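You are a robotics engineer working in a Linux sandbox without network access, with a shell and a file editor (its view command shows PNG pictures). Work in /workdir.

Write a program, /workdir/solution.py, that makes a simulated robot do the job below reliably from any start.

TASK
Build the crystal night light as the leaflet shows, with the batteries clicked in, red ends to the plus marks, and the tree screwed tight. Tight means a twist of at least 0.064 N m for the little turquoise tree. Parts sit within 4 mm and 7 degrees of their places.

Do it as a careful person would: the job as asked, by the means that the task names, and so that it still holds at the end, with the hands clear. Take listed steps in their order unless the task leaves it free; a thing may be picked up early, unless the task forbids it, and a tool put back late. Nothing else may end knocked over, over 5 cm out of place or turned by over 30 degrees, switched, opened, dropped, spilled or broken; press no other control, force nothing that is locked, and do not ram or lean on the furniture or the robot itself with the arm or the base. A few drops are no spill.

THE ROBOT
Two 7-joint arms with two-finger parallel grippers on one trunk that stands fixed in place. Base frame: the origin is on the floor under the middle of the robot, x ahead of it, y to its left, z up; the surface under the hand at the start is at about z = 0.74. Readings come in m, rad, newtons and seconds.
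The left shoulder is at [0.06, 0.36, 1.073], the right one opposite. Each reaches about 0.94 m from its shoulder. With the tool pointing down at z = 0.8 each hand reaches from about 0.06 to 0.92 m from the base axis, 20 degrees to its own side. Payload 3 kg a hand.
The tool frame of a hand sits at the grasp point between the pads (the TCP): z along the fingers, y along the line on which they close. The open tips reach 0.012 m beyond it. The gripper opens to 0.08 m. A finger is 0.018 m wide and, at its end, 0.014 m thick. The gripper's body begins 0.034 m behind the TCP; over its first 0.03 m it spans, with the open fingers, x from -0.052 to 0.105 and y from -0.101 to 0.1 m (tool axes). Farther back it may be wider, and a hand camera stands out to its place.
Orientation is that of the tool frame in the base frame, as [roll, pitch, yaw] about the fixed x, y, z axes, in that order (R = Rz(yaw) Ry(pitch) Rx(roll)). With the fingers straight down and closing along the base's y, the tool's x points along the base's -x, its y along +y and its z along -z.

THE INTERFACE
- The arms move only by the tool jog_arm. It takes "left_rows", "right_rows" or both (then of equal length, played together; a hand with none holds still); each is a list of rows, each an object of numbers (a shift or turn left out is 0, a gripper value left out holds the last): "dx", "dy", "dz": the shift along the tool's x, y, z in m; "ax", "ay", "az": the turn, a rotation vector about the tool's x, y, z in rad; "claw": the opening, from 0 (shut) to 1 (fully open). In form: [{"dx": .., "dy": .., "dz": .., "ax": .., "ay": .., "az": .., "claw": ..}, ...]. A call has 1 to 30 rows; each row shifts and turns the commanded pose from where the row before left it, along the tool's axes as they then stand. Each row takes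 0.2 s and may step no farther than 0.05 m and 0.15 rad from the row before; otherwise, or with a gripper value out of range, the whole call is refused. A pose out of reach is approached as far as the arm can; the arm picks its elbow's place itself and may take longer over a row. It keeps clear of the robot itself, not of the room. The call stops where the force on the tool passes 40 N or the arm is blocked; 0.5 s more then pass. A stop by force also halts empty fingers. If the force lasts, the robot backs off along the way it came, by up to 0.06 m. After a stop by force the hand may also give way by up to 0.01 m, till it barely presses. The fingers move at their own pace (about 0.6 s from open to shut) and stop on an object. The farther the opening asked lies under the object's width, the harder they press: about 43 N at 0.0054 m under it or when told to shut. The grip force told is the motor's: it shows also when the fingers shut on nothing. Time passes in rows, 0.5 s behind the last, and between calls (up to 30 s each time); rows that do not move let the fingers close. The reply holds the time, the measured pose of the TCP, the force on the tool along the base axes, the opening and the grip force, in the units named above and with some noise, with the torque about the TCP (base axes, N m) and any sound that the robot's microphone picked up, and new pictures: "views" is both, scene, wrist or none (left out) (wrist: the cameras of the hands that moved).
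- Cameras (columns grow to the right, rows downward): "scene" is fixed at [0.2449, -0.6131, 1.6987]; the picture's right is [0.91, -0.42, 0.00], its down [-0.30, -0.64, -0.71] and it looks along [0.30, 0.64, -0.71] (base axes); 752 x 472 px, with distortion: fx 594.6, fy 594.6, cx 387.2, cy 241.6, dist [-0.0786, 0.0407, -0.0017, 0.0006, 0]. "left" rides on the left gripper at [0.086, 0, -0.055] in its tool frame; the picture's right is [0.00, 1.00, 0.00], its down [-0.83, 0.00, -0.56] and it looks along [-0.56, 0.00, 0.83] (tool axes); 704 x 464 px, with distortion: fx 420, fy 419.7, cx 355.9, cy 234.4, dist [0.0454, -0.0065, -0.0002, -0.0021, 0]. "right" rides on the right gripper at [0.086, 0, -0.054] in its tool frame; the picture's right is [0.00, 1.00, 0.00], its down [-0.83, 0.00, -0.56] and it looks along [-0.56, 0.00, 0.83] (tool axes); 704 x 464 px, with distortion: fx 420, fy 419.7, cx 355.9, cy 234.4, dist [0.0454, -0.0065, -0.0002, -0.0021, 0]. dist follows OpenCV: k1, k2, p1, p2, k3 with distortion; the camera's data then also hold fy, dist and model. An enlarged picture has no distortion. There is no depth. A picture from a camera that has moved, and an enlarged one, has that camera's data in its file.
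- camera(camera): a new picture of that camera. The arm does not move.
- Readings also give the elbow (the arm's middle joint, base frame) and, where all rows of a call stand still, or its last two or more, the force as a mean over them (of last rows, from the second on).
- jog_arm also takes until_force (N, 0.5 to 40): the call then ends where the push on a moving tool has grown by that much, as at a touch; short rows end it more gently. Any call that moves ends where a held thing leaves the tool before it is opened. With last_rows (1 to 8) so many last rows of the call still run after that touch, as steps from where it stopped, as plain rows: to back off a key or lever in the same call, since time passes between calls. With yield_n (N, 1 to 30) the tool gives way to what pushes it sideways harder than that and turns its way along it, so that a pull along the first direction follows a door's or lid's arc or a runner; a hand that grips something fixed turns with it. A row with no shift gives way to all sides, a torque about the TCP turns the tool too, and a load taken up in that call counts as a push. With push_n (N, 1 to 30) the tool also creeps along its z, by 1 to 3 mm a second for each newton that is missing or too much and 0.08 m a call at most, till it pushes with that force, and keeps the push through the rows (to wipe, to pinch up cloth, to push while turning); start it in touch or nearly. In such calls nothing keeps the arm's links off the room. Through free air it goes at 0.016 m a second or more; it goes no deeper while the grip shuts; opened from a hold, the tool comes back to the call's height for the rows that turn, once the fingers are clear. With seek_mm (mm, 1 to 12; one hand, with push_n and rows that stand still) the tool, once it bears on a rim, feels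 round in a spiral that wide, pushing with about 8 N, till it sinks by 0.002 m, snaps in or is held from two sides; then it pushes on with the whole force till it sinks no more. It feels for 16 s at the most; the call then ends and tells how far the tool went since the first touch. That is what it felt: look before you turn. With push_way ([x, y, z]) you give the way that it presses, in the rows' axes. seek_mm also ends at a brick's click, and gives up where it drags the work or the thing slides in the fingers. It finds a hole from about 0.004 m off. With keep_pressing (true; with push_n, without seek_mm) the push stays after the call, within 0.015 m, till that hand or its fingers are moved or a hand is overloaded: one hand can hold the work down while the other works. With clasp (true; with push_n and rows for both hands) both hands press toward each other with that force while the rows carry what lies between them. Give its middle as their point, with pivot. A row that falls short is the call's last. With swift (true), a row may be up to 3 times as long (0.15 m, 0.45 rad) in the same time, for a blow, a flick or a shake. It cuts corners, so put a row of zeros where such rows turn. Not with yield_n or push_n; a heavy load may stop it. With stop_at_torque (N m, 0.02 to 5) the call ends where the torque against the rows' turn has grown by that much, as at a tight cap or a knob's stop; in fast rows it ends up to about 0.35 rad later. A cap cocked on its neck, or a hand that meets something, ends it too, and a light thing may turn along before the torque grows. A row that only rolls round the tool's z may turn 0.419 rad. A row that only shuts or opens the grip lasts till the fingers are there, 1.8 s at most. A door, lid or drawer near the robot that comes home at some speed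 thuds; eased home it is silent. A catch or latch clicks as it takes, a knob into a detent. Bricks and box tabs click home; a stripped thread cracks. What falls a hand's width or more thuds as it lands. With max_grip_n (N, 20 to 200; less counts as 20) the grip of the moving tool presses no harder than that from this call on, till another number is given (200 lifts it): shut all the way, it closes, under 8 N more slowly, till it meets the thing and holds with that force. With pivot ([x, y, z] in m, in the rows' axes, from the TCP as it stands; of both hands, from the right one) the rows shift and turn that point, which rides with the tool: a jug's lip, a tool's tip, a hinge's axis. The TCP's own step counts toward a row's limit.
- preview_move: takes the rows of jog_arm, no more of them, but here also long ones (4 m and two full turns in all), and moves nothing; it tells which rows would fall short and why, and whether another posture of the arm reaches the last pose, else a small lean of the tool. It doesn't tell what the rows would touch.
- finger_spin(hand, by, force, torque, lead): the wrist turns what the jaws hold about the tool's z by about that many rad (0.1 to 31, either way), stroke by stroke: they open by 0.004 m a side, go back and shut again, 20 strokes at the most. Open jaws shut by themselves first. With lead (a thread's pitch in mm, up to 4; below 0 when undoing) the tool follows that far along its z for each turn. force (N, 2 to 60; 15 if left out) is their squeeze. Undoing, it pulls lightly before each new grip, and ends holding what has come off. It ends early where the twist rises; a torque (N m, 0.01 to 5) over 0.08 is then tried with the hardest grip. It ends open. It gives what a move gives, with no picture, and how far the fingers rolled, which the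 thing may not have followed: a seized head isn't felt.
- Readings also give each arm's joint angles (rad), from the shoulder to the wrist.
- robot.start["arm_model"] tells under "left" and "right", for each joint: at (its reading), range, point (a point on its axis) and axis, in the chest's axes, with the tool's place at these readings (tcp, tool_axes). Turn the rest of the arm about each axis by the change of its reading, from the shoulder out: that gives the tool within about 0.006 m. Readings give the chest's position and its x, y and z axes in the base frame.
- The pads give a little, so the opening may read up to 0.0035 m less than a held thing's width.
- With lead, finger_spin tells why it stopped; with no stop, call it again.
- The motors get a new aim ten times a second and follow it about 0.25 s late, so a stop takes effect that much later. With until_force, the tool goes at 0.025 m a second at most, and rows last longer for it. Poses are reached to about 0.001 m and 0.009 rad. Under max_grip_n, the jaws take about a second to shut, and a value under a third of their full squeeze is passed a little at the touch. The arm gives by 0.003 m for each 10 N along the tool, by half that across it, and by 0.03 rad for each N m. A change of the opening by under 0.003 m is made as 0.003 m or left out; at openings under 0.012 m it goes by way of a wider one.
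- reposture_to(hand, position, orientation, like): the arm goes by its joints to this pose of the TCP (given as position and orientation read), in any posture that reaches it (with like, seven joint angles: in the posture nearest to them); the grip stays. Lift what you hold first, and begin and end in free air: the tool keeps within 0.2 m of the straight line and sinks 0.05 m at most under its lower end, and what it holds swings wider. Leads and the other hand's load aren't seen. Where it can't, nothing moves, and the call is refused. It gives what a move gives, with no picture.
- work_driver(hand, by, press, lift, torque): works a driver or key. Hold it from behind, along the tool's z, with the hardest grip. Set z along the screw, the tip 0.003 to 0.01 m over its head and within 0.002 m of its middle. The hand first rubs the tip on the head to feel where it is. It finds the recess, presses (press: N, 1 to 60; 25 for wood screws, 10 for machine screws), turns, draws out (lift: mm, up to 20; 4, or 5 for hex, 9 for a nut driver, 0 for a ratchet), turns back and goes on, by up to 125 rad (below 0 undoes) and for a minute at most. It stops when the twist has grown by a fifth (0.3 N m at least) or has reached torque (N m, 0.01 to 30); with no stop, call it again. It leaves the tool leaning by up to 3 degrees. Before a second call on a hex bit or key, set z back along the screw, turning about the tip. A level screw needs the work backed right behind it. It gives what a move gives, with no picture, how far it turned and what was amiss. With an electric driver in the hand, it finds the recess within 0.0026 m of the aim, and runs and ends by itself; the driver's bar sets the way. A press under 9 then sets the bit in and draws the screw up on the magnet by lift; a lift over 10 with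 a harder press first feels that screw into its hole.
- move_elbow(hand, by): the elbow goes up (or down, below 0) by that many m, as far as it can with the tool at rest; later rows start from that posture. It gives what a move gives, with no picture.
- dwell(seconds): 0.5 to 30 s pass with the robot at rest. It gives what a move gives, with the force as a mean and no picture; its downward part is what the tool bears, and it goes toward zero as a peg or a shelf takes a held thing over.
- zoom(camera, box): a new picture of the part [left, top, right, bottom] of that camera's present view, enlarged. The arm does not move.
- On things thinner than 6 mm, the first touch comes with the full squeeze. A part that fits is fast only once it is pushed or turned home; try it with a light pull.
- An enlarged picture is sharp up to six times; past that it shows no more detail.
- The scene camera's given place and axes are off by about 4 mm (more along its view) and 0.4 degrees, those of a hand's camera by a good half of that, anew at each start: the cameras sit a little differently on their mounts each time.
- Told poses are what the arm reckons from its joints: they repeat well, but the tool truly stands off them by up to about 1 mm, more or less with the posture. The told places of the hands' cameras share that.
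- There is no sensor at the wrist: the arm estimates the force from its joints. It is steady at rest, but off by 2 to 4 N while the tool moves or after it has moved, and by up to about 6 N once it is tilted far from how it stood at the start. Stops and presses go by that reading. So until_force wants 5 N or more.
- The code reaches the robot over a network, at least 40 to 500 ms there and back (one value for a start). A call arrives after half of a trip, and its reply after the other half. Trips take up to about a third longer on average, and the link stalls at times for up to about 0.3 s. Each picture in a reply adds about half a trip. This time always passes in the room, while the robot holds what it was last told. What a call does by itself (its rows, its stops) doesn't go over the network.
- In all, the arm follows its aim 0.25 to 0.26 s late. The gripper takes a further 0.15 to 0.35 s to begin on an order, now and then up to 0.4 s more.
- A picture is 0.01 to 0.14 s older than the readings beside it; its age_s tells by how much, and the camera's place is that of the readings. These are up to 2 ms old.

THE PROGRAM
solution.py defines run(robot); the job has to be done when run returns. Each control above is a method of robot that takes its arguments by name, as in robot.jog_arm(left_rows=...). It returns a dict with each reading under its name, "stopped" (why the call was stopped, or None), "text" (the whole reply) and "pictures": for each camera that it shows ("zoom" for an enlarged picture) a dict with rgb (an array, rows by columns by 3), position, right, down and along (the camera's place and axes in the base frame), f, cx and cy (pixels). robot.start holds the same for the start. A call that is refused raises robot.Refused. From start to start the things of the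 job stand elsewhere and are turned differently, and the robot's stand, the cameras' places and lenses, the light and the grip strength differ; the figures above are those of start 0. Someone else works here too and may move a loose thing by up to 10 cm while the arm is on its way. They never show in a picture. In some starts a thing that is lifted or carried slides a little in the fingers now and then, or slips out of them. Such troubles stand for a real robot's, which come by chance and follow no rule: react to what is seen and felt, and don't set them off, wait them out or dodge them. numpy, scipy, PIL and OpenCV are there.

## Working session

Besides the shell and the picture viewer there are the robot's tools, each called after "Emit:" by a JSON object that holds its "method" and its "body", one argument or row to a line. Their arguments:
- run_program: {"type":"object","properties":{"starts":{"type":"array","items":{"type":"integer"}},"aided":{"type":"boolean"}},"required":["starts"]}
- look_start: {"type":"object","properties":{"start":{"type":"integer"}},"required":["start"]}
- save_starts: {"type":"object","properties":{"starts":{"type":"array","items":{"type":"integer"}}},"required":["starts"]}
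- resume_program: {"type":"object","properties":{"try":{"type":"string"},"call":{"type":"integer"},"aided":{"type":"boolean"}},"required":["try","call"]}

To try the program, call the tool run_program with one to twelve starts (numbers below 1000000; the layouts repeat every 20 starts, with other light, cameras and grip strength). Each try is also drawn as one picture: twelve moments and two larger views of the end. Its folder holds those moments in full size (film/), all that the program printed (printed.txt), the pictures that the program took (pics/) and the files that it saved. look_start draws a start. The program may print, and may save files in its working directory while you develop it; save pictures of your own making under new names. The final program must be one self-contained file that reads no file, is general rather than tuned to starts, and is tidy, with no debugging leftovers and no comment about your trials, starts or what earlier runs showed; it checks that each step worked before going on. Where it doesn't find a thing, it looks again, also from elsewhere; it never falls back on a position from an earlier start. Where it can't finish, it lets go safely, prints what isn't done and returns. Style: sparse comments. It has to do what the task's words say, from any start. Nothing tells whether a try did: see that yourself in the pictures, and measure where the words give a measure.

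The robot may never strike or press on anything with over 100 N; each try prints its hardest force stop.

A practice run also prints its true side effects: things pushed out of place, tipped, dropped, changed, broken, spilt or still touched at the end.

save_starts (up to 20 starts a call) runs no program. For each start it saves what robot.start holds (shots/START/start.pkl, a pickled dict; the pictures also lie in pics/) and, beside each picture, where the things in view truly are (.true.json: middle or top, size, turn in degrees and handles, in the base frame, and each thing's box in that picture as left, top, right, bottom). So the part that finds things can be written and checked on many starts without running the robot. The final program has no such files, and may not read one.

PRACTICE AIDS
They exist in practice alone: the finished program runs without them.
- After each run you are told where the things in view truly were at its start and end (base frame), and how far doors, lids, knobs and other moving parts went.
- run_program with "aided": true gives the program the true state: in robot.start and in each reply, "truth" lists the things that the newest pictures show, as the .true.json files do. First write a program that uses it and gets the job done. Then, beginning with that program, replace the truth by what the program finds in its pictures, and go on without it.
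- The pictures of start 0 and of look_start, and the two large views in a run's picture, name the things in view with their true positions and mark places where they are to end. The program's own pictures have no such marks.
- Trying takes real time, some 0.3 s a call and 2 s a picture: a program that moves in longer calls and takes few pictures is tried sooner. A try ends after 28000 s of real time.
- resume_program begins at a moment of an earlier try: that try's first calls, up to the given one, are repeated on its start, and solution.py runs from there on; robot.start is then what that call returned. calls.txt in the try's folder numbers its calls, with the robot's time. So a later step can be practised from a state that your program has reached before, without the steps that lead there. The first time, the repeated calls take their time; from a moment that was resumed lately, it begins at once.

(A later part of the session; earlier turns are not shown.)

```bash
cd /workdir && cat src/g_build.py
```

```text
# ---------------------------------------------------------------- the job

# Heights over the seat in mm: where a part arrives, where it can first touch, and from where on it may sit tight.
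# Then the forces that press it home, and how far the fingers open to leave it.
Fitting = namedtuple('Fitting', 'over entry snug pushes slack')
FITTINGS = {
    BATTERY: Fitting(38, 12, 7.5, (14, 20, 26), 0), BOARD: Fitting(35, 7, 2.5, (12,), 12),
    COVER: Fitting(60, 26, 2.5, (12,), 12), CRYSTAL: Fitting(42, 8, 4, (12,), 10),
    TREE: Fitting(45, 10, 6.5, (5,), 12), CASE: Fitting(150, 50, 3, (8,), 12),
}
STEPS = [BATTERY] * 3 + [BOARD, COVER] + [CRYSTAL] * 4 + [TREE, CASE]
SLIGHT_LEANS = (0, -10, 10, -20, 20)
STEEP_LEANS = (-55, -48, -40, -32, -24, 24, 32, 40, 48, 55)
OUTLOOK = (0.19, 0.34, 0.5, 6)
STROKE = 1.6
HELP = 3.5
MOST_MOVES, MOST_SETBACKS = 60, 14


def camera_over(x, y, z, pitch):
    """The tool pose for a camera at this place, looking down and so many degrees ahead."""
    return shift(x, y, z) @ turn(Y, (34.2 - pitch) * DEG) @ DOWN @ pose(-CAMERA[:3, 3])


class Builder:
    def __init__(self, robot):
        self.robot = robot
        self.scene = Scene()
        left, right = Arm(robot, 'left'), Arm(robot, 'right')
        self.main, self.helper = Planner(left, right, self.scene), Planner(right, left, self.scene)
        self.planner, self.arm = self.main, left
        self.load = None
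        self.grip, self.load_width = pose(), 0.0
        self.aim = self.arm.q
        self.hover = 0.0
        self.clearings = 0

    # ---- moving and looking

    def carried(self):
        return Thing(self.load.kind, self.arm.T @ self.load.T)

    def travel(self, q):
        self.aim, self.hover = q, 0.0
        for stop in self.planner.route(q, self.load):
            self.arm.swing(stop)
            self.check_grip()
        self.hover = self.arm.T[2, 3]

    def use(self, planner):
        """Hands the work over to this planner's arm."""
        if planner is not self.planner:
            self.travel(self.arm.parked)
            self.planner, self.arm, self.hover = planner, planner.arm, 0.0
        if not self.arm.calibrated:
            self.calibrate(self.overview([(0.13, 0.5, 0.42, 10)]))

    def visit(self, tools):
        """Goes to the first of these poses that can be had with room to spare."""
        tools, boxes = np.array(tools), self.planner.obstacles()
        q, cost = self.planner.postures(tools, tools, boxes)
        good = (cost < 4) & (self.planner.hand_room(tools, self.arm.width, boxes) > 15 * MM)
        if self.load:
            good &= self.planner.load_room(tools, self.load, boxes) > 20 * MM
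        if good.any():
            self.travel(q[np.argmax(good)])
        return good.any()

    def overview(self, stations):
        scene, views = self.scene, []
        corner = np.array([scene.front, scene.left, scene.table])
        for ahead, aside, height, pitch in stations:
            if self.visit([camera_over(*corner + (ahead + d, -aside, height), pitch - 150 * min(d, 0))
                           for d in (0, 0.04, -0.04, -0.08, -0.12)]):
                view = self.arm.look(screens([self.carried()]) if self.load else [])
                pixels = view.project(grid(range(50, 400, 8), range(-600, -30, 8), [0]) + corner)
                pixels = pixels[view.frames(pixels) & pick_pixels(view.clear, pixels)]
                grey = np.median(pick_pixels(view.rgb, pixels), 0)
                view.balance(grey)
                self.arm.grey = self.arm.grey * grey / grey.mean()
                views.append(view)
        return views

    def survey(self, elsewhere=0):
        stations = np.array([(0.13, 0.24, 0.48, 12), (0.3, 0.2, 0.48, 18), (0.27, 0.52, 0.48, 12), (0.13, 0.58, 0.48, 12)])
        stations += np.array([(0, 0, 0, 0), (0.06, 0.07, -0.06, -8), (-0.03, -0.04, 0.05, 0)])[elsewhere % 3]
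        if abs(self.arm.T[1, 3] - self.scene.left) > 0.4:
            stations = stations[::-1]
        views = self.overview(stations)
        self.scene.update(views, self.load)
        return views

    def close_view(self, distance, yaw, lean):
        """A view of the base or its cover from about this distance and direction, if the arm can go there."""
        aims = [pose(self.scene.carrier.middle) @ turn(Z, yaw * k * DEG) @ turn(Y, lean * k * DEG) @ DOWN
                @ pose(-CAMERA[:3, 3] - (distance + d) * CAMERA[:3, 2]) for d in (0, 0.06) for k in (1, 0.7, 0.4)]
        return [self.arm.look()] if self.visit(aims) else []

    def calibrate(self, far_views):
        """Finds how the camera truly sits on the hand, from views of the base or its cover."""
        base, views = self.scene.carrier, list(far_views)
        shapes = base.kind.shapes
        for station in ((0.17, 0, -22), (0.15, 70, 0), (0.15, -70, 0), (0.24, 0, 20)):
            views += self.close_view(*station)
        play = np.r_[leeway(2.5, 3, 0.3, 0.3), leeway(4, 0, 0, 3)]
        others = self.scene.screens(base)

        def placed(a):
            for view in views:
                view.T = view.tool @ CAMERA @ nudge(a[:6] * play[:6])
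            return base.T @ nudge(a[6:] * play[6:])

        def errors(a):
            T = placed(a)
            return np.concatenate([misfit(view, edges, T)[edges.found] for view, edges in sets])

        amount = np.zeros(12)
        for reach in np.array((7, 5, 3, 2, 1.2, 0.8)) * MM:
            T = placed(amount)
            sets = [(view, find_edges(view, shapes, T, reach, others)) for view in views]
            amount = settle(errors, amount, reach)
        T = placed(amount)
        close = [agreement([view], shapes, T, 0.8 * MM, others) for view in views[len(far_views):]]
        log('calibration', amount * play / MM, np.array(close))
        if sum(share > 0.45 for share in close) < max(len(close) - 1, 2):
            raise Trouble(f'the views of the {base.kind.name} disagree')
        self.arm.mount, self.arm.calibrated = CAMERA @ nudge(amount[:6] * play[:6]), True
        self.scene.move_carrier(T)

    def prepare(self, elsewhere):
        self.helper.arm.swing(self.helper.arm.parked)
        self.scene.find_borders(self.overview([(0.17, 0.18, 0.47, 0), (0.3, 0.16, 0.47, 15)]))
        views = self.survey(elsewhere)
        if not self.scene.carrier:
            raise Trouble('the base is not seen')
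        self.calibrate(views)
        self.scene.fixed, self.scene.loose = [], []
        self.scene.update(views)
        self.scene.find_borders(views)

    def inspect(self, views, thing, anew=False):
        """Corrects a loose thing's pose from close views; anew, also which way round it lies."""
        kind, others, propped = thing.kind, self.scene.screens(thing), self.scene.propped(thing)
        T = (best_twin if anew else refine)(views, kind, thing.T, propped, others, (1.5, 0.8, 0.6))
        share = agreement(views, kind.shapes, T, 0.5 * MM, others)
        log('inspect', kind.name, propped, np.array([share]), change(thing, T))
        if share < 0.35:
            thing.merit = 0
            raise Trouble(f'the {kind.name} is not where it was')
        thing.T = T

    def glance(self):
        """Looks whether everything is still in its place, and surveys the table if not."""
        scene = self.scene
        views = self.overview([OUTLOOK])
        things = [scene.carrier] + scene.loose + [thing for thing in scene.fitted if thing.kind is CRYSTAL]
        DBG['gone'] = []
        changed = not views or any(thing.merit and scene.gone(views, thing) for thing in things)
        log('glance', changed, *[g for g in DBG['gone'] if changed or float(g[4:8]) < 0.45 or int(g[9:]) > 2])
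        if changed:
            self.survey()

    def check_carrier(self, view, slack, least):
        carrier = self.scene.carrier
        others = self.scene.screens(carrier) + (screens([self.carried()]) if self.load else [])
        T = fit([view], carrier.kind.shapes, carrier.T, carrier.T, leeway(slack, 0, 0, slack),
                (2 * slack, slack, 1, 0.6), others)
        share = agreement([view], carrier.kind.shapes, T, MM, others)
        log('carrier', round(share, 2), change(carrier, T))
        if share < least or wrong_way_round(view, Thing(carrier.kind, T), others):
            raise Trouble(f'the {carrier.kind.name} is not where it was')
        self.scene.move_carrier(T)

    def check_crystals(self):
        """A crystal that leans in its socket counts as loose again."""
        scene = self.scene
        for view in self.close_view(0.26, 0, 30):
            self.check_carrier(view, 3, 0.4)
            for thing in [thing for thing in scene.fitted if thing.kind is CRYSTAL]:
                others = scene.screens(thing)
                poses = [fit([view], CRYSTAL.shapes, thing.T @ tilt, thing.T, leeway(0.7, 0.5, 6, 10), (5, 3, 1.5, 1), others)
                         for tilt in [pose()] + [turn(axis, 14 * DEG) for axis in unit(ring(1, 0, n=6))]]
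                shares = [agreement([view], CRYSTAL.shapes, T, MM, others) for T in poses]
                T = poses[np.argmax(np.add(shares, [0.15 * (lean_of(T) < 6 * DEG) for T in poses]))]
                log('upright', np.array(shares), step_of(inv(thing.T) @ T) / leeway(1, 1, 1, 1))
                if lean_of(T) > 6 * DEG and max(shares) > 0.5:
                    scene.fitted.remove(thing)
                    scene.loose.append(Thing(CRYSTAL, T))

    def slipped(self):
        return self.load and self.arm.width < self.load_width - 6 * MM

    def check_grip(self):
        if self.slipped():
            name, self.load = self.load.kind.name, None
            raise Trouble(f'the {name} slipped out of the fingers')

    def measure_load(self, view):
        """Measures how the thing lies in the fingers, also after a slide. Tells whether it is seen there."""
        self.check_grip()
        load, tool = self.load, self.arm.T
        play = np.array([3 * MM, 0.5 * MM, 1.5 * MM, 0.5 * DEG, 4 * DEG, 1.5 * DEG])
        wanted = len(visible_outline(view, load.kind.shapes, tool @ self.grip, ())[0])
        options = []
        for sag, swing in product((0, 6 * MM, 12 * MM), np.array((0, -12, 12, -26, 26)) * DEG):
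            start = raised(tool @ turn(Y, swing) @ self.grip, -sag)
            held = inv(tool) @ fit([view], load.kind.shapes, start, tool, play, (6, 3, 1.5, 0.8, 0.6))
            share = agreement([view], load.kind.shapes, tool @ held, MM, wanted=wanted)
            slide = np.linalg.norm(step_of(held @ inv(self.grip)) / leeway(1, 1, 1, 1))
            options.append((share - 0.012 * slide, share, slide, held))
            if options[-1][0] > 0.73:
                break
        _, share, slide, held = max(options, key=lambda option: option[0])
        log('load', load.kind.name, round(share, 2), step_of(held @ inv(self.grip)) / leeway(1, 1, 1, 1), len(options) if len(options) > 1 else '')
        if share > 0.4:
            load.T, self.grip = held, held if slide > 4 else self.grip
        return share > 0.4

    def check_load(self, view):
        if not self.measure_load(view) or wrong_way_round(view, self.carried()):
            raise Misfit(f'the {self.load.kind.name} is not in the fingers as it was taken')

    # ---- what to move where

    def to_do(self):
        done = [thing.kind.name for thing in self.scene.fitted + [self.scene.carrier] if thing]
        return [kind for k, kind in enumerate(STEPS) if done.count(kind.name) <= STEPS[:k].count(kind)]

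    def due(self):
        return next(iter(self.to_do()), None)

    def seats(self, kind):
        """The free seats for this kind, on the base or the cover."""
        if kind is BATTERY:
            seats = [along((0, y * MM, BATTERY_SEAT * MM), X) @ turn(Z, roll * DEG) for y in BAYS for roll in (0, -10, 10)]
        elif kind is CRYSTAL:
            seats = [T for x, y in SOCKETS for T in spun(flat(np.array((x, y, COVER_TOP - SOCKET_DEPTH)) * MM, np.pi / 2), 6)]
        else:
            height, order = {BOARD: (BOARD_SEAT, 1), COVER: (PLINTH, 4), TREE: (BOSS_TOP, 24), CASE: (0, 4)}[kind]
            seats = spun(shift(z=height * MM), order)
        seats = [self.scene.carrier.T @ T for T in seats]
        free = [T for T in seats if all(apart(T, other.T) > 10 * MM for other in self.scene.fitted if other.kind is kind)]
        return free[:3] if kind is BATTERY and len(free) == len(seats) else free

    def to_seat(self, thing):
        fitting, lying = FITTINGS[thing.kind], lean_of(thing.T) > 0.5
        special = {TREE: (), CRYSTAL: (-24, -32, -40)} if lying else {TREE: (0,)}
        leans = special.get(thing.kind, SLIGHT_LEANS)
        return Errand(self.seats(thing.kind), fitting.over * MM, leans, fitting.slack * MM, STROKE * (thing.kind is TREE))

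    def to_table(self, thing, *more_rests):
        """Errands that leave the thing in a roomy place, standing rather than lying."""
        for rest in thing.kind.rests + more_rests:
            middle = carry(rest, thing.kind.middle) * (1, 1, 0)
            radius = np.linalg.norm((carry(rest, thing.kind.skin) - middle)[:, :2], axis=1).max()
            goals = [T @ pose(-middle) @ rest for spot in self.main.free_spots(thing, radius) for T in spun(pose(spot), 12)]
            tipping = abs(lean_of(rest) - lean_of(thing.T)) > 0.5
            yield Errand(goals, 45 * MM, STEEP_LEANS if tipping else SLIGHT_LEANS + (-32, 32), 12 * MM)

    def best_plan(self, moves):
        """The cheapest plan for any of these things and errands. The helper steps in only where that pays."""
        plans = [plan for move in moves if (plan := self.main.plan(*move))]
        if all(plan.cost > HELP + 2 for plan in plans):
            plans += [plan._replace(cost=plan.cost + HELP) for move in moves if (plan := self.helper.plan(*move))]
        return min(plans, key=lambda plan: plan.cost, default=None)

    def handy(self, thing):
        """Whether the job could go on with the thing lying like this."""
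        self.scene.loose.append(thing)
        if thing.kind is self.due():
            better = [errand for errand, rest in zip(self.to_table(thing), thing.kind.rests)
                      if lean_of(rest) < lean_of(thing.T) - 0.5]
            moves = [(thing, errand) for errand in [self.to_seat(thing), *better]]
        else:
            moves = [(part, errand) for part in self.scene.of(self.due())
                     for errand in [self.to_seat(part), *self.to_table(part)]]
        possible = any(planner.plan(*move) for planner in (self.main, self.helper) for move in moves)
        self.scene.loose.remove(thing)
        return possible

    def aside(self, things):
        """A plan that moves one of these things to a roomy place."""
        rounds = zip(*[[(thing, errand) for errand in self.to_table(thing)] for thing in things])
        return next(filter(None, map(self.best_plan, rounds)), None)

    def clear_lamp(self):
        """A plan for a part that would be hard to get at once the lamp stands tall beside it."""
        scene, lamp = self.scene, self.scene.lamp()
        for thing in scene.of(TREE) + scene.of(CRYSTAL):
            if thing.merit and apart(pose(thing.middle), lamp.T) < 0.19:
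                scene.fixed.append(lamp)
                later = self.aside([thing])
                scene.fixed.remove(lamp)
                now = (not later or later.cost > 7) and self.aside([thing])
                if now and (not later or later.cost > now.cost + 2):
                    return now
        return None

    def choose(self, kind):
        """A plan for the part that is due, or else for one that is in the way."""
        def for_itself():
            return self.best_plan([(thing, self.to_seat(thing)) for thing in wanted]) or self.aside(wanted)

        if kind is COVER and self.clearings < 3 and (plan := self.clear_lamp()):
            self.clearings += 1
            return plan
        wanted = [thing for thing in self.scene.of(kind) if thing.merit]
        if not wanted:
            raise Trouble(f'no {kind.name} is seen')
        plan = for_itself()
        neighbours = [other for other in self.scene.loose if other.kind.holds and other.merit and other not in wanted]
        neighbours.sort(key=lambda other: min(box.gap(thing.middle) for thing in wanted for box in other.boxes()))
        for other in [] if plan else neighbours[:4]:
            self.scene.loose.remove(other)
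            freed = for_itself()
            self.scene.loose.append(other)
            plan = freed and self.aside([other])
            if plan:
                break
        plan = plan or next((sweep for planner in (self.main, self.helper) for thing in wanted
                             if (sweep := planner.sweep(thing))), None)
        if not plan:
            raise Trouble(f'the hands cannot get at the {kind.name}')
        return plan

    # ---- handling

    def take(self, plan):
        self.use(plan.planner)
        arm, thing, views = self.arm, plan.thing, []
        for attempt in range(3):
            log('== take', thing.kind.name + '_R' * (arm.hand == 'right'), round(plan.cost, 1), thing.middle / MM, 'lean', round(180 - lean_of(thing.T @ plan.grasp) / DEG), plan.width, plan.opening)
            self.travel(plan.posture)
            arm.open(plan.opening)
            views, expected = views + [arm.look()], thing.T
            self.inspect(views, thing, anew=attempt == 0)
            if apart(thing.T, expected) < 2.5 * MM and angle_between(thing.T, expected) < 4 * DEG:
                break
            plan = self.planner.plan(thing, plan.errand)
            if not plan:
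                raise Trouble(f'the hand cannot get at the {thing.kind.name}')
        else:
            raise Trouble(f'the {thing.kind.name} does not keep its place')
        arm.reach(backed(thing.T @ plan.grasp, 27 * MM), stride=6 * MM)
        self.inspect(views + [arm.look()], thing)
        grasp = thing.T @ plan.grasp
        arm.glide(backed(grasp, 16 * MM), 3 * MM, until_force=9)
        arm.glide(grasp, 2.5 * MM, until_force=9)
        if apart(arm.T, grasp) > 2.5 * MM:
            raise Stuck(f'the fingers did not get down to the {thing.kind.name}')
        arm.shut(thing.kind.squeeze)
        if not -5.5 * MM < arm.width - plan.width < 3 * MM:
            arm.open(plan.opening)
            raise Stuck(f'the fingers missed the {thing.kind.name}')
        held = inv(arm.T) @ thing.T
        held[1, 3] -= carry(held, plan.grasp[:3, 3])[1]
        self.load, self.grip, self.load_width = Thing(thing.kind, held), held, arm.width
        self.scene.loose.remove(thing)
        arm.glide(raised(arm.T, 15 * MM), 4 * MM)
        self.check_grip()
        arm.reach(raised(arm.T, 25 * MM), 3 * MM)
        self.check_load(arm.look())

    def sweep(self, plan):
        self.use(plan.planner)
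        arm, thing = self.arm, plan.thing
        log('== sweep', thing.kind.name, round(plan.cost, 1), thing.middle / MM, plan.stroke / MM)
        self.travel(plan.posture)
        expected = thing.middle
        self.inspect([arm.look()], thing)
        start = pose(thing.middle - expected) @ plan.tool
        arm.shut(20)
        arm.reach(backed(start, 27 * MM), stride=6 * MM, until_force=9)
        arm.glide(start, 2.5 * MM, until_force=7)
        if apart(arm.T, start) > 4 * MM:
            raise Stuck(f'the fingers did not get down beside the {thing.kind.name}')
        arm.glide(pose(plan.stroke) @ arm.T, 2 * MM, until_force=6)
        arm.glide(pose(-3 * MM * unit(plan.stroke)) @ arm.T)
        self.back_off()
        self.use(self.main)
        self.survey()

    def let_go(self, slack):
        arm = self.arm
        arm.open(arm.width + max(slack, 4.5 * MM))
        thing, self.load = self.carried(), None
        clear = backed(arm.T, HOVER)
        arm.glide(backed(arm.T, 20 * MM), 4 * MM)
        arm.reach(clear, 3 * MM)
        return thing

    def set_down(self, goal):
        arm = self.arm
        self.measure_load(arm.look())
        home = goal @ inv(self.load.T)
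        arm.reach(raised(home, 30 * MM), 3 * MM, stride=5 * MM, until_force=12)
        arm.glide(raised(home, -3 * MM), 1.2 * MM, until_force=6)
        self.check_grip()
        thing = self.let_go(12 * MM)
        thing.T = goal
        self.scene.loose.append(thing)
        self.inspect([arm.look()], thing)

    def line_up(self, place):
        """Brings the load right over its place on the carrier, by sight of both. Tells the tool's pose there."""
        arm, scene, fitting = self.arm, self.scene, FITTINGS[self.load.kind]
        for height, slack, least in ((fitting.over, 3, 0.4), (fitting.entry + 8, 1, 0.2)):
            for _ in range(3):
                held = self.load.T
                arm.reach(raised(scene.carrier.T @ place @ inv(held), height * MM), stride=8 * MM)
                view = arm.look()
                self.check_load(view)
                self.check_carrier(view, slack, least)
                home = scene.carrier.T @ place @ inv(self.load.T)
                fits = self.planner.hand_room(home[None], arm.width, self.planner.obstacles())[0] > -2 * MM
                steady = angle_between(held, self.load.T) < 4 * DEG
                if steady or not fits:
                    break
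            if not (steady and fits):
                raise Misfit(f'the {self.load.kind.name} lies badly in the fingers')
        return home

    def insert(self, home):
        """Lowers the load by feel and presses it home. Tells whether it went in."""
        arm, fitting = self.arm, FITTINGS[self.load.kind]
        arm.snapped = False
        for height in (fitting.entry + 5, fitting.entry + 2, -1.5):
            if not arm.glide(raised(home, height * MM), 1.3 * MM, until_force=7):
                break
        log('height', (arm.T[:3, 3] - home[:3, 3]) / MM)
        self.check_grip()
        if arm.T[2, 3] - home[2, 3] > (fitting.entry + 4) * MM:
            return False
        if arm.T[2, 3] - home[2, 3] > fitting.snug * MM:
            arm.push(fitting.pushes[0], seek_mm=3)
        for force in fitting.pushes:
            if arm.snapped or arm.T[2, 3] - home[2, 3] > fitting.snug * MM:
                break
            arm.push(force)
        log('height', (arm.T[:3, 3] - home[:3, 3]) / MM)
        self.check_grip()
        return -4 * MM < arm.T[2, 3] - home[2, 3] < fitting.snug * MM

    def click_in(self, battery):
        """Presses the battery down with shut fingers. Tells whether it snapped in or lies as low as it should."""
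        arm, axis = self.arm, battery.T[:3, 2]
        axes = arm.T[:3, :3]
        way = unit(axes[:, 2] - axis * (axis @ axes[:, 2]))
        standoff = 7.16 * MM + np.abs(way @ axes) @ (9 * MM, 14 * MM, TIP)
        arm.shut(40)
        for offset, force in ((0, 22), (0, 30), (-8 * MM, 30), (8 * MM, 30)):
            top = pose(battery.middle + offset * axis - standoff * way, axes)
            arm.reach(raised(top, 15 * MM))
            arm.glide(top, 1.3 * MM, until_force=7)
            arm.push(force)
            proud = (top[:3, 3] - arm.T[:3, 3]) @ way
            log('top', proud / MM)
            arm.glide(raised(arm.T, 20 * MM), 4 * MM)
            if arm.snapped or proud < 1.5 * MM:
                break
        arm.reach(raised(top, 50 * MM), 3 * MM)
        arm.open(0.04)
        return arm.snapped or proud < 1.5 * MM

    def screw_tight(self, seat):
        """Turns the tree, stroke by stroke, until the twist rises at the end of its thread."""
        arm = self.arm
        start = flat(carry(seat, (0, 0, 60.3 * MM)), yaw_of(arm.T @ DOWN)) @ DOWN
        log('upright', step_of(inv(arm.T) @ start) / leeway(1, 1, 1, 1))
        if apart(arm.T, start) > 2 * MM or angle_between(arm.T, start) > 1.5 * DEG:
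            arm.open(arm.width + 12 * MM)
            arm.reach(start, stride=2 * MM, until_force=9)
        rolled = arm.spin(STROKE)
        while not arm.stopped and rolled < 36:
            arm.reach(raised(start, arm.T[2, 3] - start[2, 3]))
            rolled += max(arm.spin(STROKE), 0.5)
        log('rolled', rolled, arm.stopped)
        if rolled < 10 or 'twist' not in (arm.stopped or ''):
            for _ in range(int(min(rolled, 19) / STROKE) + 2):
                arm.open(0.062)
                arm.reach(raised(start, arm.T[2, 3] - start[2, 3]) @ turn(Z, STROKE))
                arm.spin(-STROKE)
            self.let_go(12 * MM)
            raise Trouble('the tree did not screw down')

    def install(self, seat):
        kind, scene = self.load.kind, self.scene
        place = inv(scene.carrier.T) @ seat
        if not any(self.insert(self.line_up(place)) for _ in range(3)):
            raise Misfit(f'the {kind.name} does not go in')
        seat = scene.carrier.T @ place
        if kind is TREE:
            self.screw_tight(seat)
        thing = self.let_go(FITTINGS[kind].slack * MM)
        thing.T = seat
        scene.loose.append(thing)
        if kind is BATTERY and not (self.arm.snapped or self.click_in(thing)):
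            raise Trouble('the battery did not click in')
        view, others = self.arm.look(), scene.screens(thing)
        T = refine([view], kind, seat, False, others, (1.5, 0.8, 0.6))
        share = agreement([view], kind.shapes, T, MM, others)
        log('seated', kind.name, round(share, 2), change(thing, T))
        if share < 0.4 or apart(T, seat) > 4 * MM or wrong_way_round(view, thing, others):
            raise Trouble(f'the {kind.name} is not in its place')
        scene.loose.remove(thing)
        if kind is COVER:
            thing, scene.carrier = scene.carrier, Thing(SET_COVER, T)
        scene.fitted.append(thing)

    def deliver(self, installing=True):
        """Installs the load if it is due and the hand fits there; else sets it on the table."""
        thing = self.carried()
        straight = thing.kind is not TREE or lean_of(self.load.T) > 165 * DEG
        if installing and thing.kind is self.due() and straight:
            for seat, posture in self.planner.deliveries(self.load, self.to_seat(thing)):
                self.travel(posture)
                return self.install(seat)
        hanging = DOWN @ self.load.T
        hanging = raised(hanging, max(-carry(hanging, thing.kind.skin)[:, 2].min(), TIP + MM))
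        for errand in self.to_table(thing, hanging):
            ways = self.planner.deliveries(self.load, errand)
            if ways:
                goal, posture = next((way for way in ways[::2] if self.handy(Thing(thing.kind, way[0]))), ways[-1])
                self.travel(posture)
                return self.set_down(goal)
        raise Trouble(f'there is no place for the {thing.kind.name}')

    # ---- the whole job

    def back_off(self):
        """Draws the hand out of whatever it was doing, up to the height at which it arrived."""
        arm = self.arm
        depth = self.hover - arm.T[2, 3]
        if depth > 5 * MM:
            arm.glide((raised if self.load else backed)(arm.T, depth), 6 * MM)

    def recover(self, trouble, attempt):
        self.back_off()
        if self.slipped():
            self.load = None
        elif isinstance(trouble, Stuck):
            self.planner.shunned.append(self.aim)
        if self.load and isinstance(trouble, Misfit):
            self.deliver(installing=False)
        if self.main.arm.calibrated:
            self.use(self.planner if self.load else self.main)
            self.survey(attempt)
            report(self)

    def build(self):
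        trouble, setbacks = None, 0
        for _ in range(MOST_MOVES):
            try:
                if trouble:
                    self.recover(trouble, setbacks)
                    trouble = None
                if not self.main.arm.calibrated:
                    self.prepare(setbacks)
                    report(self)
                if not self.due():
                    return
                if not self.load:
                    self.use(self.main)
                    self.glance()
                    if self.due() in (TREE, CASE):
                        self.check_crystals()
                    plan = self.choose(self.due())
                    if isinstance(plan, Sweep):
                        self.sweep(plan)
                        continue
                    self.take(plan)
                self.deliver()
            except (Trouble, self.robot.Refused) as error:
                print('Setback:', error)
                trouble, setbacks = error, setbacks + 1
                if setbacks > MOST_SETBACKS:
                    return

    def empty_hand(self):
        if self.load:
            self.deliver(installing=False)

    def lower_load(self):
        """The last way to let go: straight down, by feel."""
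        if self.load:
            gap = carry(self.carried().T, self.load.kind.skin)[:, 2].min() - self.scene.table
            self.arm.glide(raised(self.arm.T, -gap - 3 * MM), 3 * MM, until_force=6)
            self.let_go(12 * MM)

    def withdraw(self):
        if self.main.arm.calibrated:
            self.use(self.main)
            self.overview([OUTLOOK])

    def wind_up(self):
        """Sets down what is still in the fingers, takes the hands away and says what is left to do."""
        for step in (self.back_off, self.empty_hand, self.lower_load, self.back_off, self.withdraw):
            try:
                step()
            except (Trouble, self.robot.Refused) as error:
                print('Setback:', error)
        left = ', '.join(kind.name for kind in self.to_do())
        print(f'Not done; still to be fitted: {left}.' if left else 'The night light is built.')
```

```bash
cd /workdir && cat src/e_scene.py src/f_plan.py
```

```text
# ---------------------------------------------------------------- finding things

@dataclass(eq=False)
class Thing:
    kind: Kind
    T: np.ndarray
    merit: float = 1.0

    @property
    def middle(self):
        return carry(self.T, self.kind.middle)

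    def boxes(self, grow=0.0):
        return [Box(solid, self.T, grow) for solid in self.kind.solids]


def screens(things):
    """What can hide one thing from a camera: the others, unless they are clear."""
    return [box for thing in things if thing.kind not in (CASE, REST, STAND) for box in thing.boxes()]


def likeness(views, spots, poses, others=(), trust=0, blur=0):
    """For each pose, the share of the spots in sight that have their colour."""
    poses = np.array(poses)
    hits, seen = np.zeros((2, len(poses)))
    for colour, places in spots:
        points = np.einsum('nij,kj->nki', poses[:, :3, :3], places) + poses[:, None, :3, 3]
        for view in views:
            pixels = view.project(points)
            shown = view.frames(pixels) & pick_pixels(view.clear, pixels)
            for box in others:
                shown &= ~box.hides(points, view.T[:3, 3])
            seen += shown.sum(1)
            hits += (shown * pick_pixels(view.colour(colour, blur), pixels)).sum(1)
    unseen = 0.15 * max(sum(len(places) for _, places in spots), 1)
    return (hits + trust * unseen) / (seen + unseen)


def sightings(views, kind, z, allowed, height, others):
    """Where the kind's first spot can be, if it is at the level z and the thing lies on a top this high."""
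    places = []
    for view in views:
        points = view.on_plane(np.argwhere(view.colour(kind.spots[0][0]) & view.clear)[:, ::-1], z)
        points = points[allowed(kind, points, height)]
        places.append(points[view.sees(points, others)])
    cells, counts = np.unique(np.round(np.vstack(places)[:, :2] / (kind.pitch * MM)), axis=0, return_counts=True)
    cells = cells[counts >= 0.3 * np.percentile(np.r_[counts, 1], 90)]
    return np.column_stack([cells * kind.pitch * MM, np.full(len(cells), z)])


def guesses(views, kind, rest, table, allowed, others):
    """Poses to try for a thing that lies on a level top, and which of them rest on another thing."""
    spot = kind.spots[0][1][0]
    offsets = carry(rest, np.vstack([points for _, points in kind.spots])) - carry(rest, spot)
    step = np.clip(kind.pitch * MM / np.linalg.norm(offsets[:, :2], axis=1).max() / DEG, 2.5, 20)
    poses, raised = [], []
    for height in np.array(kind.heights) * MM:
        lift = height - kind.heights[0] * MM
        places = sightings(views, kind, table + height + carry(rest, spot)[2], allowed, lift, others)
        for yaw in np.arange(*kind.yaws, step):
            poses.append(pinned(spot, places, (turn(Z, yaw * DEG) @ rest)[:3, :3]))
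            raised.append(np.full(len(places), lift > 0))
    return np.concatenate(poses), np.concatenate(raised)


def wild_guesses(views, kind, table, allowed, others):
    """Poses that are tilted in any way: random ones that have crept up on the kind's colours."""
    chance, (colour, spots) = np.random.default_rng(0), kind.spots[0]
    size = np.linalg.norm(kind.skin - spots[0], axis=1).max()
    places = np.vstack([sightings(views, kind, table + z, allowed, max(z - size, 0), others)
                        for z in np.arange(4 * MM, size + 70 * MM, 2 * kind.pitch * MM)])
    if not len(places):
        return np.zeros((0, 4, 4))
    odds = likeness(views, [(colour, spots[:1])], pinned(spots[0], places, np.eye(3)), blur=2) ** 8 + 1e-9
    turns = Rotation.from_euler('ZYZ', chance.random((20000, 3)) * (360, kind.steepest, 360), degrees=True).as_matrix()
    poses = pinned(spots[0], chance.choice(places, len(turns), p=odds / odds.sum()), turns)
    poses = poses[np.argsort(-likeness(views, kind.spots, poses, blur=8))[:300:2]]
    for blur in np.geomspace(10, 1, 14):
        steps = chance.normal(size=(30 * len(poses), 6)) * chance.random((30 * len(poses), 1)) * blur * MM
        steps[::30] = 0
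        turns = Rotation.from_rotvec(steps[:, 3:] * 2 / size).as_matrix()
        trials = np.repeat(poses, 30, 0) @ pinned(kind.middle, kind.middle + steps[:, :3], turns)
        best = likeness(views, kind.spots, trials, blur=blur).reshape(-1, 30).argmax(1)
        poses = trials[30 * np.arange(len(poses)) + best]
    return poses


def merit(views, kind, T, others, trust=0):
    return likeness(views, kind.spots, [T], others, trust)[0] * agreement(views, kind.shapes, T, 1.5 * MM, others, trust)


def refine(views, kind, T, raised, others, finest=(2, 1.5)):
    reach, raised = max(kind.pitch, 4), raised and (kind is not TREE or 0.1 < lean_of(T) < 3)
    play = leeway(reach, 5, 6, 8) if raised else leeway(reach, 0, 0, 8)
    T = fit(views, kind.shapes, T, pose(carry(T, kind.middle)), play, (reach, reach / 2, *finest), others)
    return along(T[:3, 3], T[:3, 2]) if kind.is_round else T


def best_twin(views, kind, T, raised, others, finest=(2, 1.5)):
    """The pose refined, and turned the way round that the views bear out."""
    poses = [refine(views, kind, twin, raised, others, finest) for twin in kind.lookalikes(T)]
    if len(poses) == 1:
        return poses[0]
    shares = [agreement(views, kind.shapes, T, finest[-1] * MM, others) for T in poses]
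    shares[0] += 0.1 * bool(kind.marks)
    if kind.marks: log('twins', kind.name, np.array(shares), likeness(views, kind.marks, poses, others))
    return poses[np.argmax(shares + likeness(views, kind.marks, poses, others))]


def wrong_way_round(view, thing, others=()):
    shares = likeness([view], thing.kind.marks, thing.kind.lookalikes(thing.T), others)
    if thing.kind.marks: log('marks', thing.kind.name, shares)
    return shares.max() > shares[0] + 0.25


def locate(views, kind, table, allowed, others):
    """Whatever looks like this kind and lies level."""
    found = []
    size = np.ptp(kind.skin, axis=0).min()
    for rest in kind.rests:
        poses, raised = guesses(views, kind, rest, table, allowed, others)
        scores = likeness(views, kind.spots, poses) - 0.04 * raised
        middles = poses[:, :3, :3] @ kind.middle + poses[:, :3, 3]
        for _ in range(2 * kind.count + 1):
            if scores.max(initial=0) < 0.4:
                break
            best = np.argmax(scores)
            scores[np.linalg.norm(middles - middles[best], axis=1) < max(size, 25 * MM)] = 0
            T = best_twin(views, kind, poses[best], raised[best], others)
            found.append(Thing(kind, T, merit(views, kind, T, others) - 0.04 * raised[best]))
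    return found


def locate_fallen(views, kind, table, allowed, others):
    """Whatever looks like this kind and leans in any way."""
    poses = wild_guesses(views, kind, table, allowed, others)
    poses = poses[(likeness(views, kind.spots, poses) > 0.4) & (poses[:, 2, 2] > np.cos(kind.steepest * DEG))]
    shares = [merit(views, kind, T, others) for T in poses]
    found = []
    for T in poses[np.argsort(shares)[::-1][:12]]:
        T = refine(views, kind, refine(views, kind, T, True, others, (4, 2)), True, others)
        T = best_twin(views, kind, T, True, others)
        found.append(Thing(kind, T, merit(views, kind, T, others) - 0.1))
    return found


def find_border(views, table, lines):
    """Of these parallel lines on the table's level, the first along which the colour changes."""
    lines = lines + table * Z
    steps = []
    for view in views:
        pixels = view.project(lines)
        colours = np.where((view.frames(pixels) & pick_pixels(view.clear, pixels))[..., None],
                           pick_pixels(view.rgb, pixels), np.nan)
        steps.append(np.abs(colours[4:] - colours[:-4]).max(-1))
    rows = [row[np.isfinite(row)] for row in np.hstack(steps)]
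    strength = np.array([np.percentile(row, 33) if len(row) > 12 else 0 for row in rows])
    if strength.max() < 6:
        return None
    first = np.argmax(strength > max(5, 0.4 * strength.max()))
    return lines[2 + first + np.argmax(strength[first:first + 5]), 0]


class Scene:
    """The table and what is on it."""

    def __init__(self):
        self.table = 0.74
        self.front, self.left = 0.2, 0.5
        self.fixed = []
        self.loose = []
        self.carrier = None
        self.fitted = []

    @property
    def things(self):
        return self.fixed + self.loose + ([self.carrier] if self.carrier else []) + self.fitted

    def of(self, kind):
        return [thing for thing in self.loose if thing.kind is kind]

    def lamp(self):
        """The room that the cover and the crystals will take up."""
        base = next(thing for thing in [self.carrier] + self.fitted if thing.kind is BASE)
        return Thing(LAMP, base.T)

    def screens(self, without=None):
        return screens([thing for thing in self.things if thing is not without])

    def obstacles(self, without=None):
        wall = Box(grid((-500, 1500), (10, 300), (0, 2000)), shift(y=self.left))
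        return [wall] + [box for thing in self.things if thing is not without for box in thing.boxes()]

    def clearance(self, points, room, boxes):
        """For each set of points, the least spare room from the table and the boxes."""
        spare = (points[..., 2] - self.table - room).min(-1)
        by_axis = np.ascontiguousarray(points.swapaxes(1, 2))
        low, high = by_axis.min(2), by_axis.max(2)
        for box in boxes:
            gaps = np.maximum(box.corners.min(0) - high, low - box.corners.max(0)).max(1)
            near = np.flatnonzero(gaps - np.max(room) < np.minimum(spare, 0.03))
            spare[near] = np.minimum(spare[near], (box.gap(points[near]) - room).min(-1))
        return spare

    def allowed(self, kind, points, height=0):
        """Whether these points are over the kind's part of the table, with something to rest on at that height."""
        x, y = points[:, 0] - self.front, self.left - points[:, 1]
        inside = (x > -0.01) & (x < 0.6) & (y > -0.01) & (y < (1.1 if kind in (LEAFLET, STAND) else 0.82))
        if height:
            below = points * (1, 1, 0) + (self.table + height) * Z
            tops = [box for thing in self.things for box in thing.boxes()
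                    if thing.kind not in (LEAFLET, CASE) and box.corners[:, 2].max() > self.table + height - 7 * MM]
            inside &= np.any([box.gap(below) < 15 * MM for box in tops], 0)
        return inside

    def propped(self, thing):
        """Whether the thing may rest on another one."""
        if all(abs(lean_of(thing.T) - lean_of(rest)) > 3 * DEG for rest in thing.kind.rests):
            return True
        points = carry(thing.T, thing.kind.skin)
        return any(box.gap(points * (1, 1, 0) + (self.table + MM) * Z).min() < MM
                   for other in self.things if other is not thing and other.kind not in (LEAFLET, BATTERY, CRYSTAL, TREE)
                   and other.kind is not thing.kind for box in other.boxes())

    def find_borders(self, views):
        front = find_border(views, self.table, grid(range(520, 100, -1), range(-100, 450, 10), [0]).reshape(420, -1, 3))
        left = find_border(views, self.table,
                           grid(range(300, 800, 10), range(400, 800), [0]).reshape(50, -1, 3).swapaxes(0, 1))
        if front is None or left is None:
            raise Trouble("the table's edges are not seen")
        self.front, self.left = front[0], left[1]

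    def sift(self, candidates, count, least):
        """The best of these that take no other thing's place."""
        found = []
        for thing in sorted(candidates, key=lambda thing: -thing.merit):
            core = thing.middle + 0.6 * (carry(thing.T, thing.kind.skin) - thing.middle)
            rivals = [box for other in self.things + found if other.kind is thing.kind for box in other.boxes()]
            if thing.merit > least and self.allowed(thing.kind, thing.middle[None])[0] and \
                    all(box.gap(core).min() >= 0 for box in rivals):
                found.append(thing)
        return found[:count]

    def search(self, views, kind, count, least=0.25):
        """Up to so many things of this kind."""
        clues = (views, kind, self.table, self.allowed, self.screens())
        found = self.sift(locate(*clues), count, least) if count else []
        if kind.holds and sum(thing.merit > 0.5 for thing in found) < count:
            found = self.sift(found + locate_fallen(*clues), count, least)
            log('fallen', kind.name, *[f'{t.merit:.2f} {np.round(t.middle / MM)} L{lean_of(t.T) / DEG:.0f}' for t in found])
        return found

    def move_carrier(self, T):
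        change = T @ inv(self.carrier.T)
        for thing in [self.carrier] + self.fitted:
            thing.T = rigid(change @ thing.T)

    def gone(self, views, thing):
        """Whether the views show that the thing is no longer in its place."""
        others = self.screens(thing)
        T = refine(views, thing.kind, thing.T, False, others)
        DBG.setdefault('gone', []).append(f'{thing.kind.name[:3]} {merit(views, thing.kind, T, others, trust=1):.2f}/{apart(T, thing.T) / MM:.0f}')
        return apart(T, thing.T) > 6 * MM or merit(views, thing.kind, T, others, trust=1) < 0.22

    def missing(self, kind, load):
        return kind.count - sum(thing.kind.name == kind.name for thing in self.things + [load] if thing)

    def update(self, views, load=None):
        """Finds the loose things anew. What is not seen again stays an obstacle, without merit."""
        earlier, self.loose = self.loose, []
        for kind, least in ((LEAFLET, 0.3), (STAND, 0.45)):
            self.fixed += self.search(views, kind, self.missing(kind, load), least)
        if self.carrier:
            kind, others = self.carrier.kind, self.screens(self.carrier)
            T = refine(views, kind, self.carrier.T, False, others)
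            if merit(views, kind, T, others) < 0.35:
                rivals = locate(views, kind, self.table, self.allowed, screens(self.fixed))
                T = max(rivals + [Thing(kind, T, merit(views, kind, T, others))], key=lambda thing: thing.merit).T
            self.move_carrier(T)
        else:
            self.carrier = next(iter(self.search(views, BASE, 1, 0.2)), None)
        self.fitted = [thing for thing in self.fitted if thing.kind is not CRYSTAL or not self.gone(views, thing)]
        for kind in (BLOCK, REST, COVER, CASE, BOARD, TREE, BATTERY, CRYSTAL):
            missing = self.missing(kind, load)
            found = self.search(views, kind, missing)
            lost = [Thing(kind, thing.T, 0) for thing in earlier if thing.kind is kind
                    and all(apart(thing.T, other.T) > 12 * MM for other in found)]
            self.loose += (found + lost)[:missing]


# ---------------------------------------------------------------- planning

HOVER = 60 * MM
READY = np.array((0.2, -0.1, 0, 2.0, 0, 1.5, -0.8))
# goals: poses for the thing; rise: how high over them it arrives; slack: how far the fingers open there;
# stroke: how far the hand has to roll there.
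Errand = namedtuple('Errand', 'goals rise leans slack stroke', defaults=(0,))
# grasp: the tool in the thing's frame; posture: that of the arm over the thing.
Plan = namedtuple('Plan', 'cost planner thing errand grasp width opening posture')
# A push along the table with shut fingers. tool: where it begins; stroke: its way.
Sweep = namedtuple('Sweep', 'cost planner thing tool stroke posture')


def grasps(thing, leans):
    """Tool poses that hold the thing, with its width there and their cost."""
    options = []
    up = Z if any(map(lean_of, thing.kind.rests)) else thing.T[:3, 2]
    middles = carry(thing.T, [np.array(hold.middle) * MM for hold in thing.kind.holds])
    for hold, middle in zip(thing.kind.holds, middles):
        if middle[2] < middles[:, 2].max() - 9 * MM:
            continue
        for line in np.vstack([hold.lines, np.negative(hold.lines)]) @ thing.T[:3, :3].T:
            for lean in np.array(leans) * DEG if abs(line[2]) < 0.4 else []:
                z = carry(turn(line, lean), unit(line * (line @ up) - up))
                depth = min((hold.reach - 9 * abs(np.sin(lean))) * MM / np.cos(lean) - TIP, -2 * MM)
                tool = pose(middle + depth * z, np.column_stack([np.cross(line, z), line, z]))
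                seen_end_on = np.linalg.norm((inv(thing.T) @ tool @ CAMERA)[:2, 3]) < 45 * MM
                options.append((tool, hold.width * MM, hold.cost + 3 * seen_end_on))
    return [np.array([option[k] for option in options]) for k in range(3)]


def raised(poses, height):
    return shift(z=height) @ poses


class Planner:
    """Chooses grasps, postures and ways for one arm that keep clear of the scene and of the other arm."""

    def __init__(self, arm, other, scene):
        self.arm, self.scene, self.chain = arm, scene, arm.chain
        self.bounds = other.parked_boxes()
        self.shunned = []
        self.chance = np.random.default_rng(0)

    def obstacles(self, without=None):
        return self.scene.obstacles(without) + self.bounds

    def hand_room(self, tools, widths, boxes):
        return self.scene.clearance(hand_points(tools, widths), HAND_ROOM, boxes + [self.chain.column])

    def arm_room(self, q, boxes):
        return np.minimum(self.scene.clearance(self.chain.balls(q), self.chain.ball_radii, boxes), self.chain.own_room(q))

    def crowding(self, tools, widths, boxes):
        """A cost for the hand at these poses and just over them; endless where it does not fit."""
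        cost = np.full(len(tools), np.inf)
        fits = self.hand_room(tools, widths, boxes) > -0.3 * MM
        if fits.any():
            room = np.minimum(*[self.hand_room(backed(tools[fits], d), widths[fits], boxes) for d in (9 * MM, HOVER)])
            tilt = np.arccos(np.clip(-tools[fits, 2, 2], -1, 1))
            cost[fits] = np.where((room > 0) & (tilt < 70 * DEG), 2.5 * np.exp(-room / (3 * MM)) + 2 * tilt, np.inf)
        return cost

    def postures(self, lows, highs, boxes, stroke=0):
        """For pairs of tool poses, the best posture at the high one that goes on to the low one, and its cost."""
        chain, seeds = self.chain, self.chain.seeds(lows)
        n = seeds.shape[1]
        q, reached = chain.solve(np.repeat(lows, n, 0), seeds.reshape(-1, 7))
        cost, live = np.full(len(q), np.inf), np.flatnonzero(reached)
        if len(live):
            q[live], fine = chain.solve(highs[live // n], q[live])
            stops = [q[live]]
            for roll in (0, stroke) if stroke else (0,):
                stop, reached = chain.solve(lows[live // n] @ turn(Z, roll), stops[-1], as_jogged=True)
                stops, fine = stops + [stop], fine & reached
            room = np.min([self.arm_room(stop, boxes) for stop in stops], 0) - 12 * MM
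            effort = np.max([chain.strain(stop) for stop in stops], 0) + 0.5 * np.abs(stops[1] - stops[0]).max(1)
            for shunned in self.shunned:
                effort += 3 * (np.abs(stops[0] - shunned).max(1) < 0.35)
            cost[live] = np.where(fine & (room > 0), effort + 2 * np.exp(-np.abs(room) / 0.015), np.inf)
        cost = cost.reshape(-1, n)
        return q.reshape(-1, n, 7)[np.arange(len(lows)), cost.argmin(1)], cost.min(1)

    def rate(self, tools, highs, widths, boxes, stroke=0):
        """Postures and costs for the hand at these poses."""
        keys = np.round(np.column_stack([tools[:, :3].reshape(-1, 12), widths]), 4) + 0.0
        _, first, back = np.unique(keys, axis=0, return_index=True, return_inverse=True)
        cost = np.max([self.crowding(tools[first] @ turn(Z, roll), widths[first], boxes)
                       for roll in np.linspace(0, stroke, 7 if stroke else 1)], 0)
        q, fits = np.zeros((len(first), 7)), np.isfinite(cost)
        if fits.any():
            q[fits], extra = self.postures(tools[first[fits]], highs[first[fits]], boxes, stroke)
            cost[fits] += extra
        return q[back.ravel()], cost[back.ravel()]

    def plan(self, thing, errand):
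        """The best way to take the thing, so that it can then be set on one of the errand's goals."""
        boxes = self.obstacles(thing)
        tools, widths, cost = grasps(thing, errand.leans)
        if not len(tools) or not errand.goals:
            return None
        tools, widths, cost = np.tile(tools, (2, 1, 1)), np.tile(widths, 2), np.r_[cost, cost + 1.5]
        openings = np.minimum(widths + np.repeat((16 * MM, 5 * MM), len(widths) // 2), 0.08)
        starts, extra = self.rate(tools, backed(tools, HOVER), openings, boxes)
        body = hand_points(tools, widths)[:, HAND_SIDE == 0]
        cost = np.where(self.scene.clearance(body, 0, thing.boxes()) > 0, cost + extra, np.inf)
        order = np.argsort(cost)[:np.isfinite(cost).sum()]
        best = None
        for batch in np.array_split(order, len(order) // 16 + 1):
            if not len(batch) or best and best.cost < cost[batch[0]] + 1.5:
                break
            i, j = np.array(list(product(batch, range(len(errand.goals))))).T
            held = inv(thing.T) @ tools[i]
            ends = np.array(errand.goals)[j] @ held
            stops, extra = self.rate(ends, raised(ends, errand.rise), widths[i] + errand.slack, boxes, errand.stroke)
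            total = cost[i] + extra + 0.15 * np.abs(stops - starts[i]).sum(1)
            k = np.argmin(total)
            if total[k] < (best.cost if best else np.inf):
                best = Plan(total[k], self, thing, errand, held[k], widths[i[k]], openings[i[k]], starts[i[k]])
        return best

    def deliveries(self, load, errand):
        """The goals that the thing in the fingers can be set on, best first, each with the posture over it."""
        if not errand.goals:
            return []
        ends = np.array(errand.goals) @ inv(load.T)
        widths = np.full(len(ends), self.arm.width + errand.slack)
        stops, cost = self.rate(ends, raised(ends, errand.rise), widths, self.obstacles(), errand.stroke)
        order = np.argsort(cost + 0.15 * np.abs(stops - self.arm.q).sum(1))
        return [(errand.goals[k], stops[k]) for k in order if np.isfinite(cost[k])]

    def elbowroom(self, thing, spots):
        """How far these places lie from other things: as they are, and with the tall ones counted wider."""
        scene = self.scene
        boxes = [box for other in scene.things + [scene.lamp()] if other is not thing for box in other.boxes()]
        gaps = np.array([box.gap(spots) for box in boxes])
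        heights = [max(box.corners[:, 2].max() - scene.table, np.ptp(thing.kind.skin[:, 2]), 0.04) for box in boxes]
        return gaps.min(0), (gaps - 0.4 * (np.array(heights)[:, None] - 0.04)).min(0)

    def sweep(self, thing):
        """The best push that brings a hemmed-in thing toward the open."""
        scene, boxes = self.scene, self.obstacles(thing)
        points, lengths = carry(thing.T, thing.kind.skin), np.linspace(0, 44 * MM, 12)
        options = []
        for heading in spun(pose(), 48):
            way = heading[:3, 0]
            paths = points + lengths[:, None, None] * way
            room = np.min([box.gap(paths).min(1) for box in boxes], 0)
            n = np.cumprod((room > min(room[0], 0) - 2.5 * MM) & (paths[..., 0].min(1) > scene.front + 0.02)).sum()
            if n < 5:
                continue
            gains = self.elbowroom(thing, thing.middle + np.outer((lengths[n - 1], 2 * lengths[n - 1]), way))[1]
            rear = ((points - thing.middle) @ way).min() - 2 * MM
            for turned, lean, side in product(spun(heading, 4), np.array((0, -15, 15, -30, 30)) * DEG, (0, -5, 5)):
                tool = turned @ turn(Y, lean) @ DOWN
                tip = carry(tool, slab(9, 14, TIP / MM, TIP / MM))
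                tool[:3, 3] = thing.middle + (rear - (tip @ way).max()) * way + side * MM * heading[:3, 1]
                tool[2, 3] = scene.table + 3 * MM - tip[:, 2].min()
                options.append((tool, (lengths[n - 1] + 2 * MM) * way, abs(side) / 5 - 100 * gains.mean()))
        if not options:
            return None
        tools, strokes, cost = map(np.array, zip(*options))
        for share in (0.5, 1):
            ahead = tools.copy()
            ahead[:, :3, 3] += share * strokes
            cost = cost + 0.3 * self.crowding(ahead, np.zeros(len(tools)), boxes)
        starts, extra = self.rate(tools, backed(tools, HOVER), np.zeros(len(tools)), self.obstacles())
        k = np.argmin(cost + extra)
        return Sweep(cost[k] + extra[k], self, thing, tools[k], strokes[k], starts[k]) if cost[k] + extra[k] < np.inf else None

    def free_spots(self, thing, radius, count=4):
        """The roomiest places on the table for the thing, those near it first."""
        scene = self.scene
        spots = grid(range(70, 420, 12), range(-650, -120, 12), [5]) + (scene.front, scene.left, scene.table)
        gaps, room = np.array(self.elbowroom(thing, spots)) - radius
        cramped = np.maximum(0.33 - np.linalg.norm((spots - self.chain.points[0])[:, :2], axis=1), 0)
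        score = np.minimum(room, 0.035) - 0.03 * np.linalg.norm(spots - thing.middle, axis=1) - 0.3 * cramped
        score[(gaps < 8 * MM) | (spots[:, 0] < scene.front + radius + 0.03)] = -1
        chosen = []
        while len(chosen) < count and score.max() > -1:
            chosen.append(spots[np.argmax(score)] - 5 * MM * Z)
            score[np.linalg.norm(spots - chosen[-1], axis=1) < 0.07] = -1
        return chosen

    def load_room(self, tools, load, boxes):
        points = carry(load.T, load.kind.skin) @ tools[:, :3, :3].swapaxes(1, 2) + tools[:, None, :3, 3]
        return self.scene.clearance(points, 0, boxes + [self.chain.column])

    def passable(self, stops, load, boxes, margin, overhang):
        """Whether the way through these postures keeps clear; it may be tight near its two ends only."""
        q = np.vstack([np.linspace(a, b, int(np.abs(b - a).max() / 0.03) + 3) for a, b in zip(stops, stops[1:])])
        tools = self.chain.tools(q)
        room = np.minimum(self.hand_room(tools, self.arm.width, boxes), self.arm_room(q, boxes))
        if load:
            room = np.minimum(room, self.load_room(tools, load, boxes))
            ahead = tools[:, 0] @ np.r_[load.middle, 1]
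            if not overhang and ahead.min() < min(ahead[0], ahead[-1], self.scene.front + 0.09) - 15 * MM:
                return False
        way = 0.9 * MM * np.arange(len(q))
        return (room > np.minimum(np.minimum(room[0] + way, room[-1] + way[::-1]), margin) - 2 * MM).all()

    def detours(self, start, goal):
        """Postures to pass between two others: none, then ever higher ones, then ones off to any side."""
        yield []
        between = np.linspace(start, goal, 5)
        tools, levels = self.chain.tools(between), []
        for height in tools[[0, -1], 2, 3].min() + np.array((0.03, 0.06, 0.1, 0.15, 0.21, 0.28)):
            tools[:, 2, 3] = np.maximum(tools[:, 2, 3], height)
            levels.append(self.chain.solve(tools, between)[0])
            for chosen in ([2], [1], [3], [0], [4], [1, 3], [0, 4], [0, 2, 4], [0, 1, 2, 3, 4]):
                yield list(levels[-1][chosen])
        for k in range(120):
            vias = levels[k % len(levels)][::2] + self.chance.normal(0, [[0.04], [0.25], [0.04]], (3, 7))
            vias[1] += self.chance.random() * (READY - vias[1])
            yield list(np.clip(vias, self.chain.low + 0.06, self.chain.high - 0.06))

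    def route(self, goal, load):
        """Postures that lead to the goal: with room to spare and the load over the table, if that can be had."""
        boxes = self.obstacles()
        for margin, overhang in ((18 * MM, False), (18 * MM, True), (8 * MM, True))[not load:]:
            for vias in self.detours(self.arm.q, goal):
                if self.passable([self.arm.q, *vias, goal], load, boxes, margin, overhang):
                    if overhang and load: log('overhang', margin)
                    return [*vias, goal]
        raise Stuck('there is no clear way')
```

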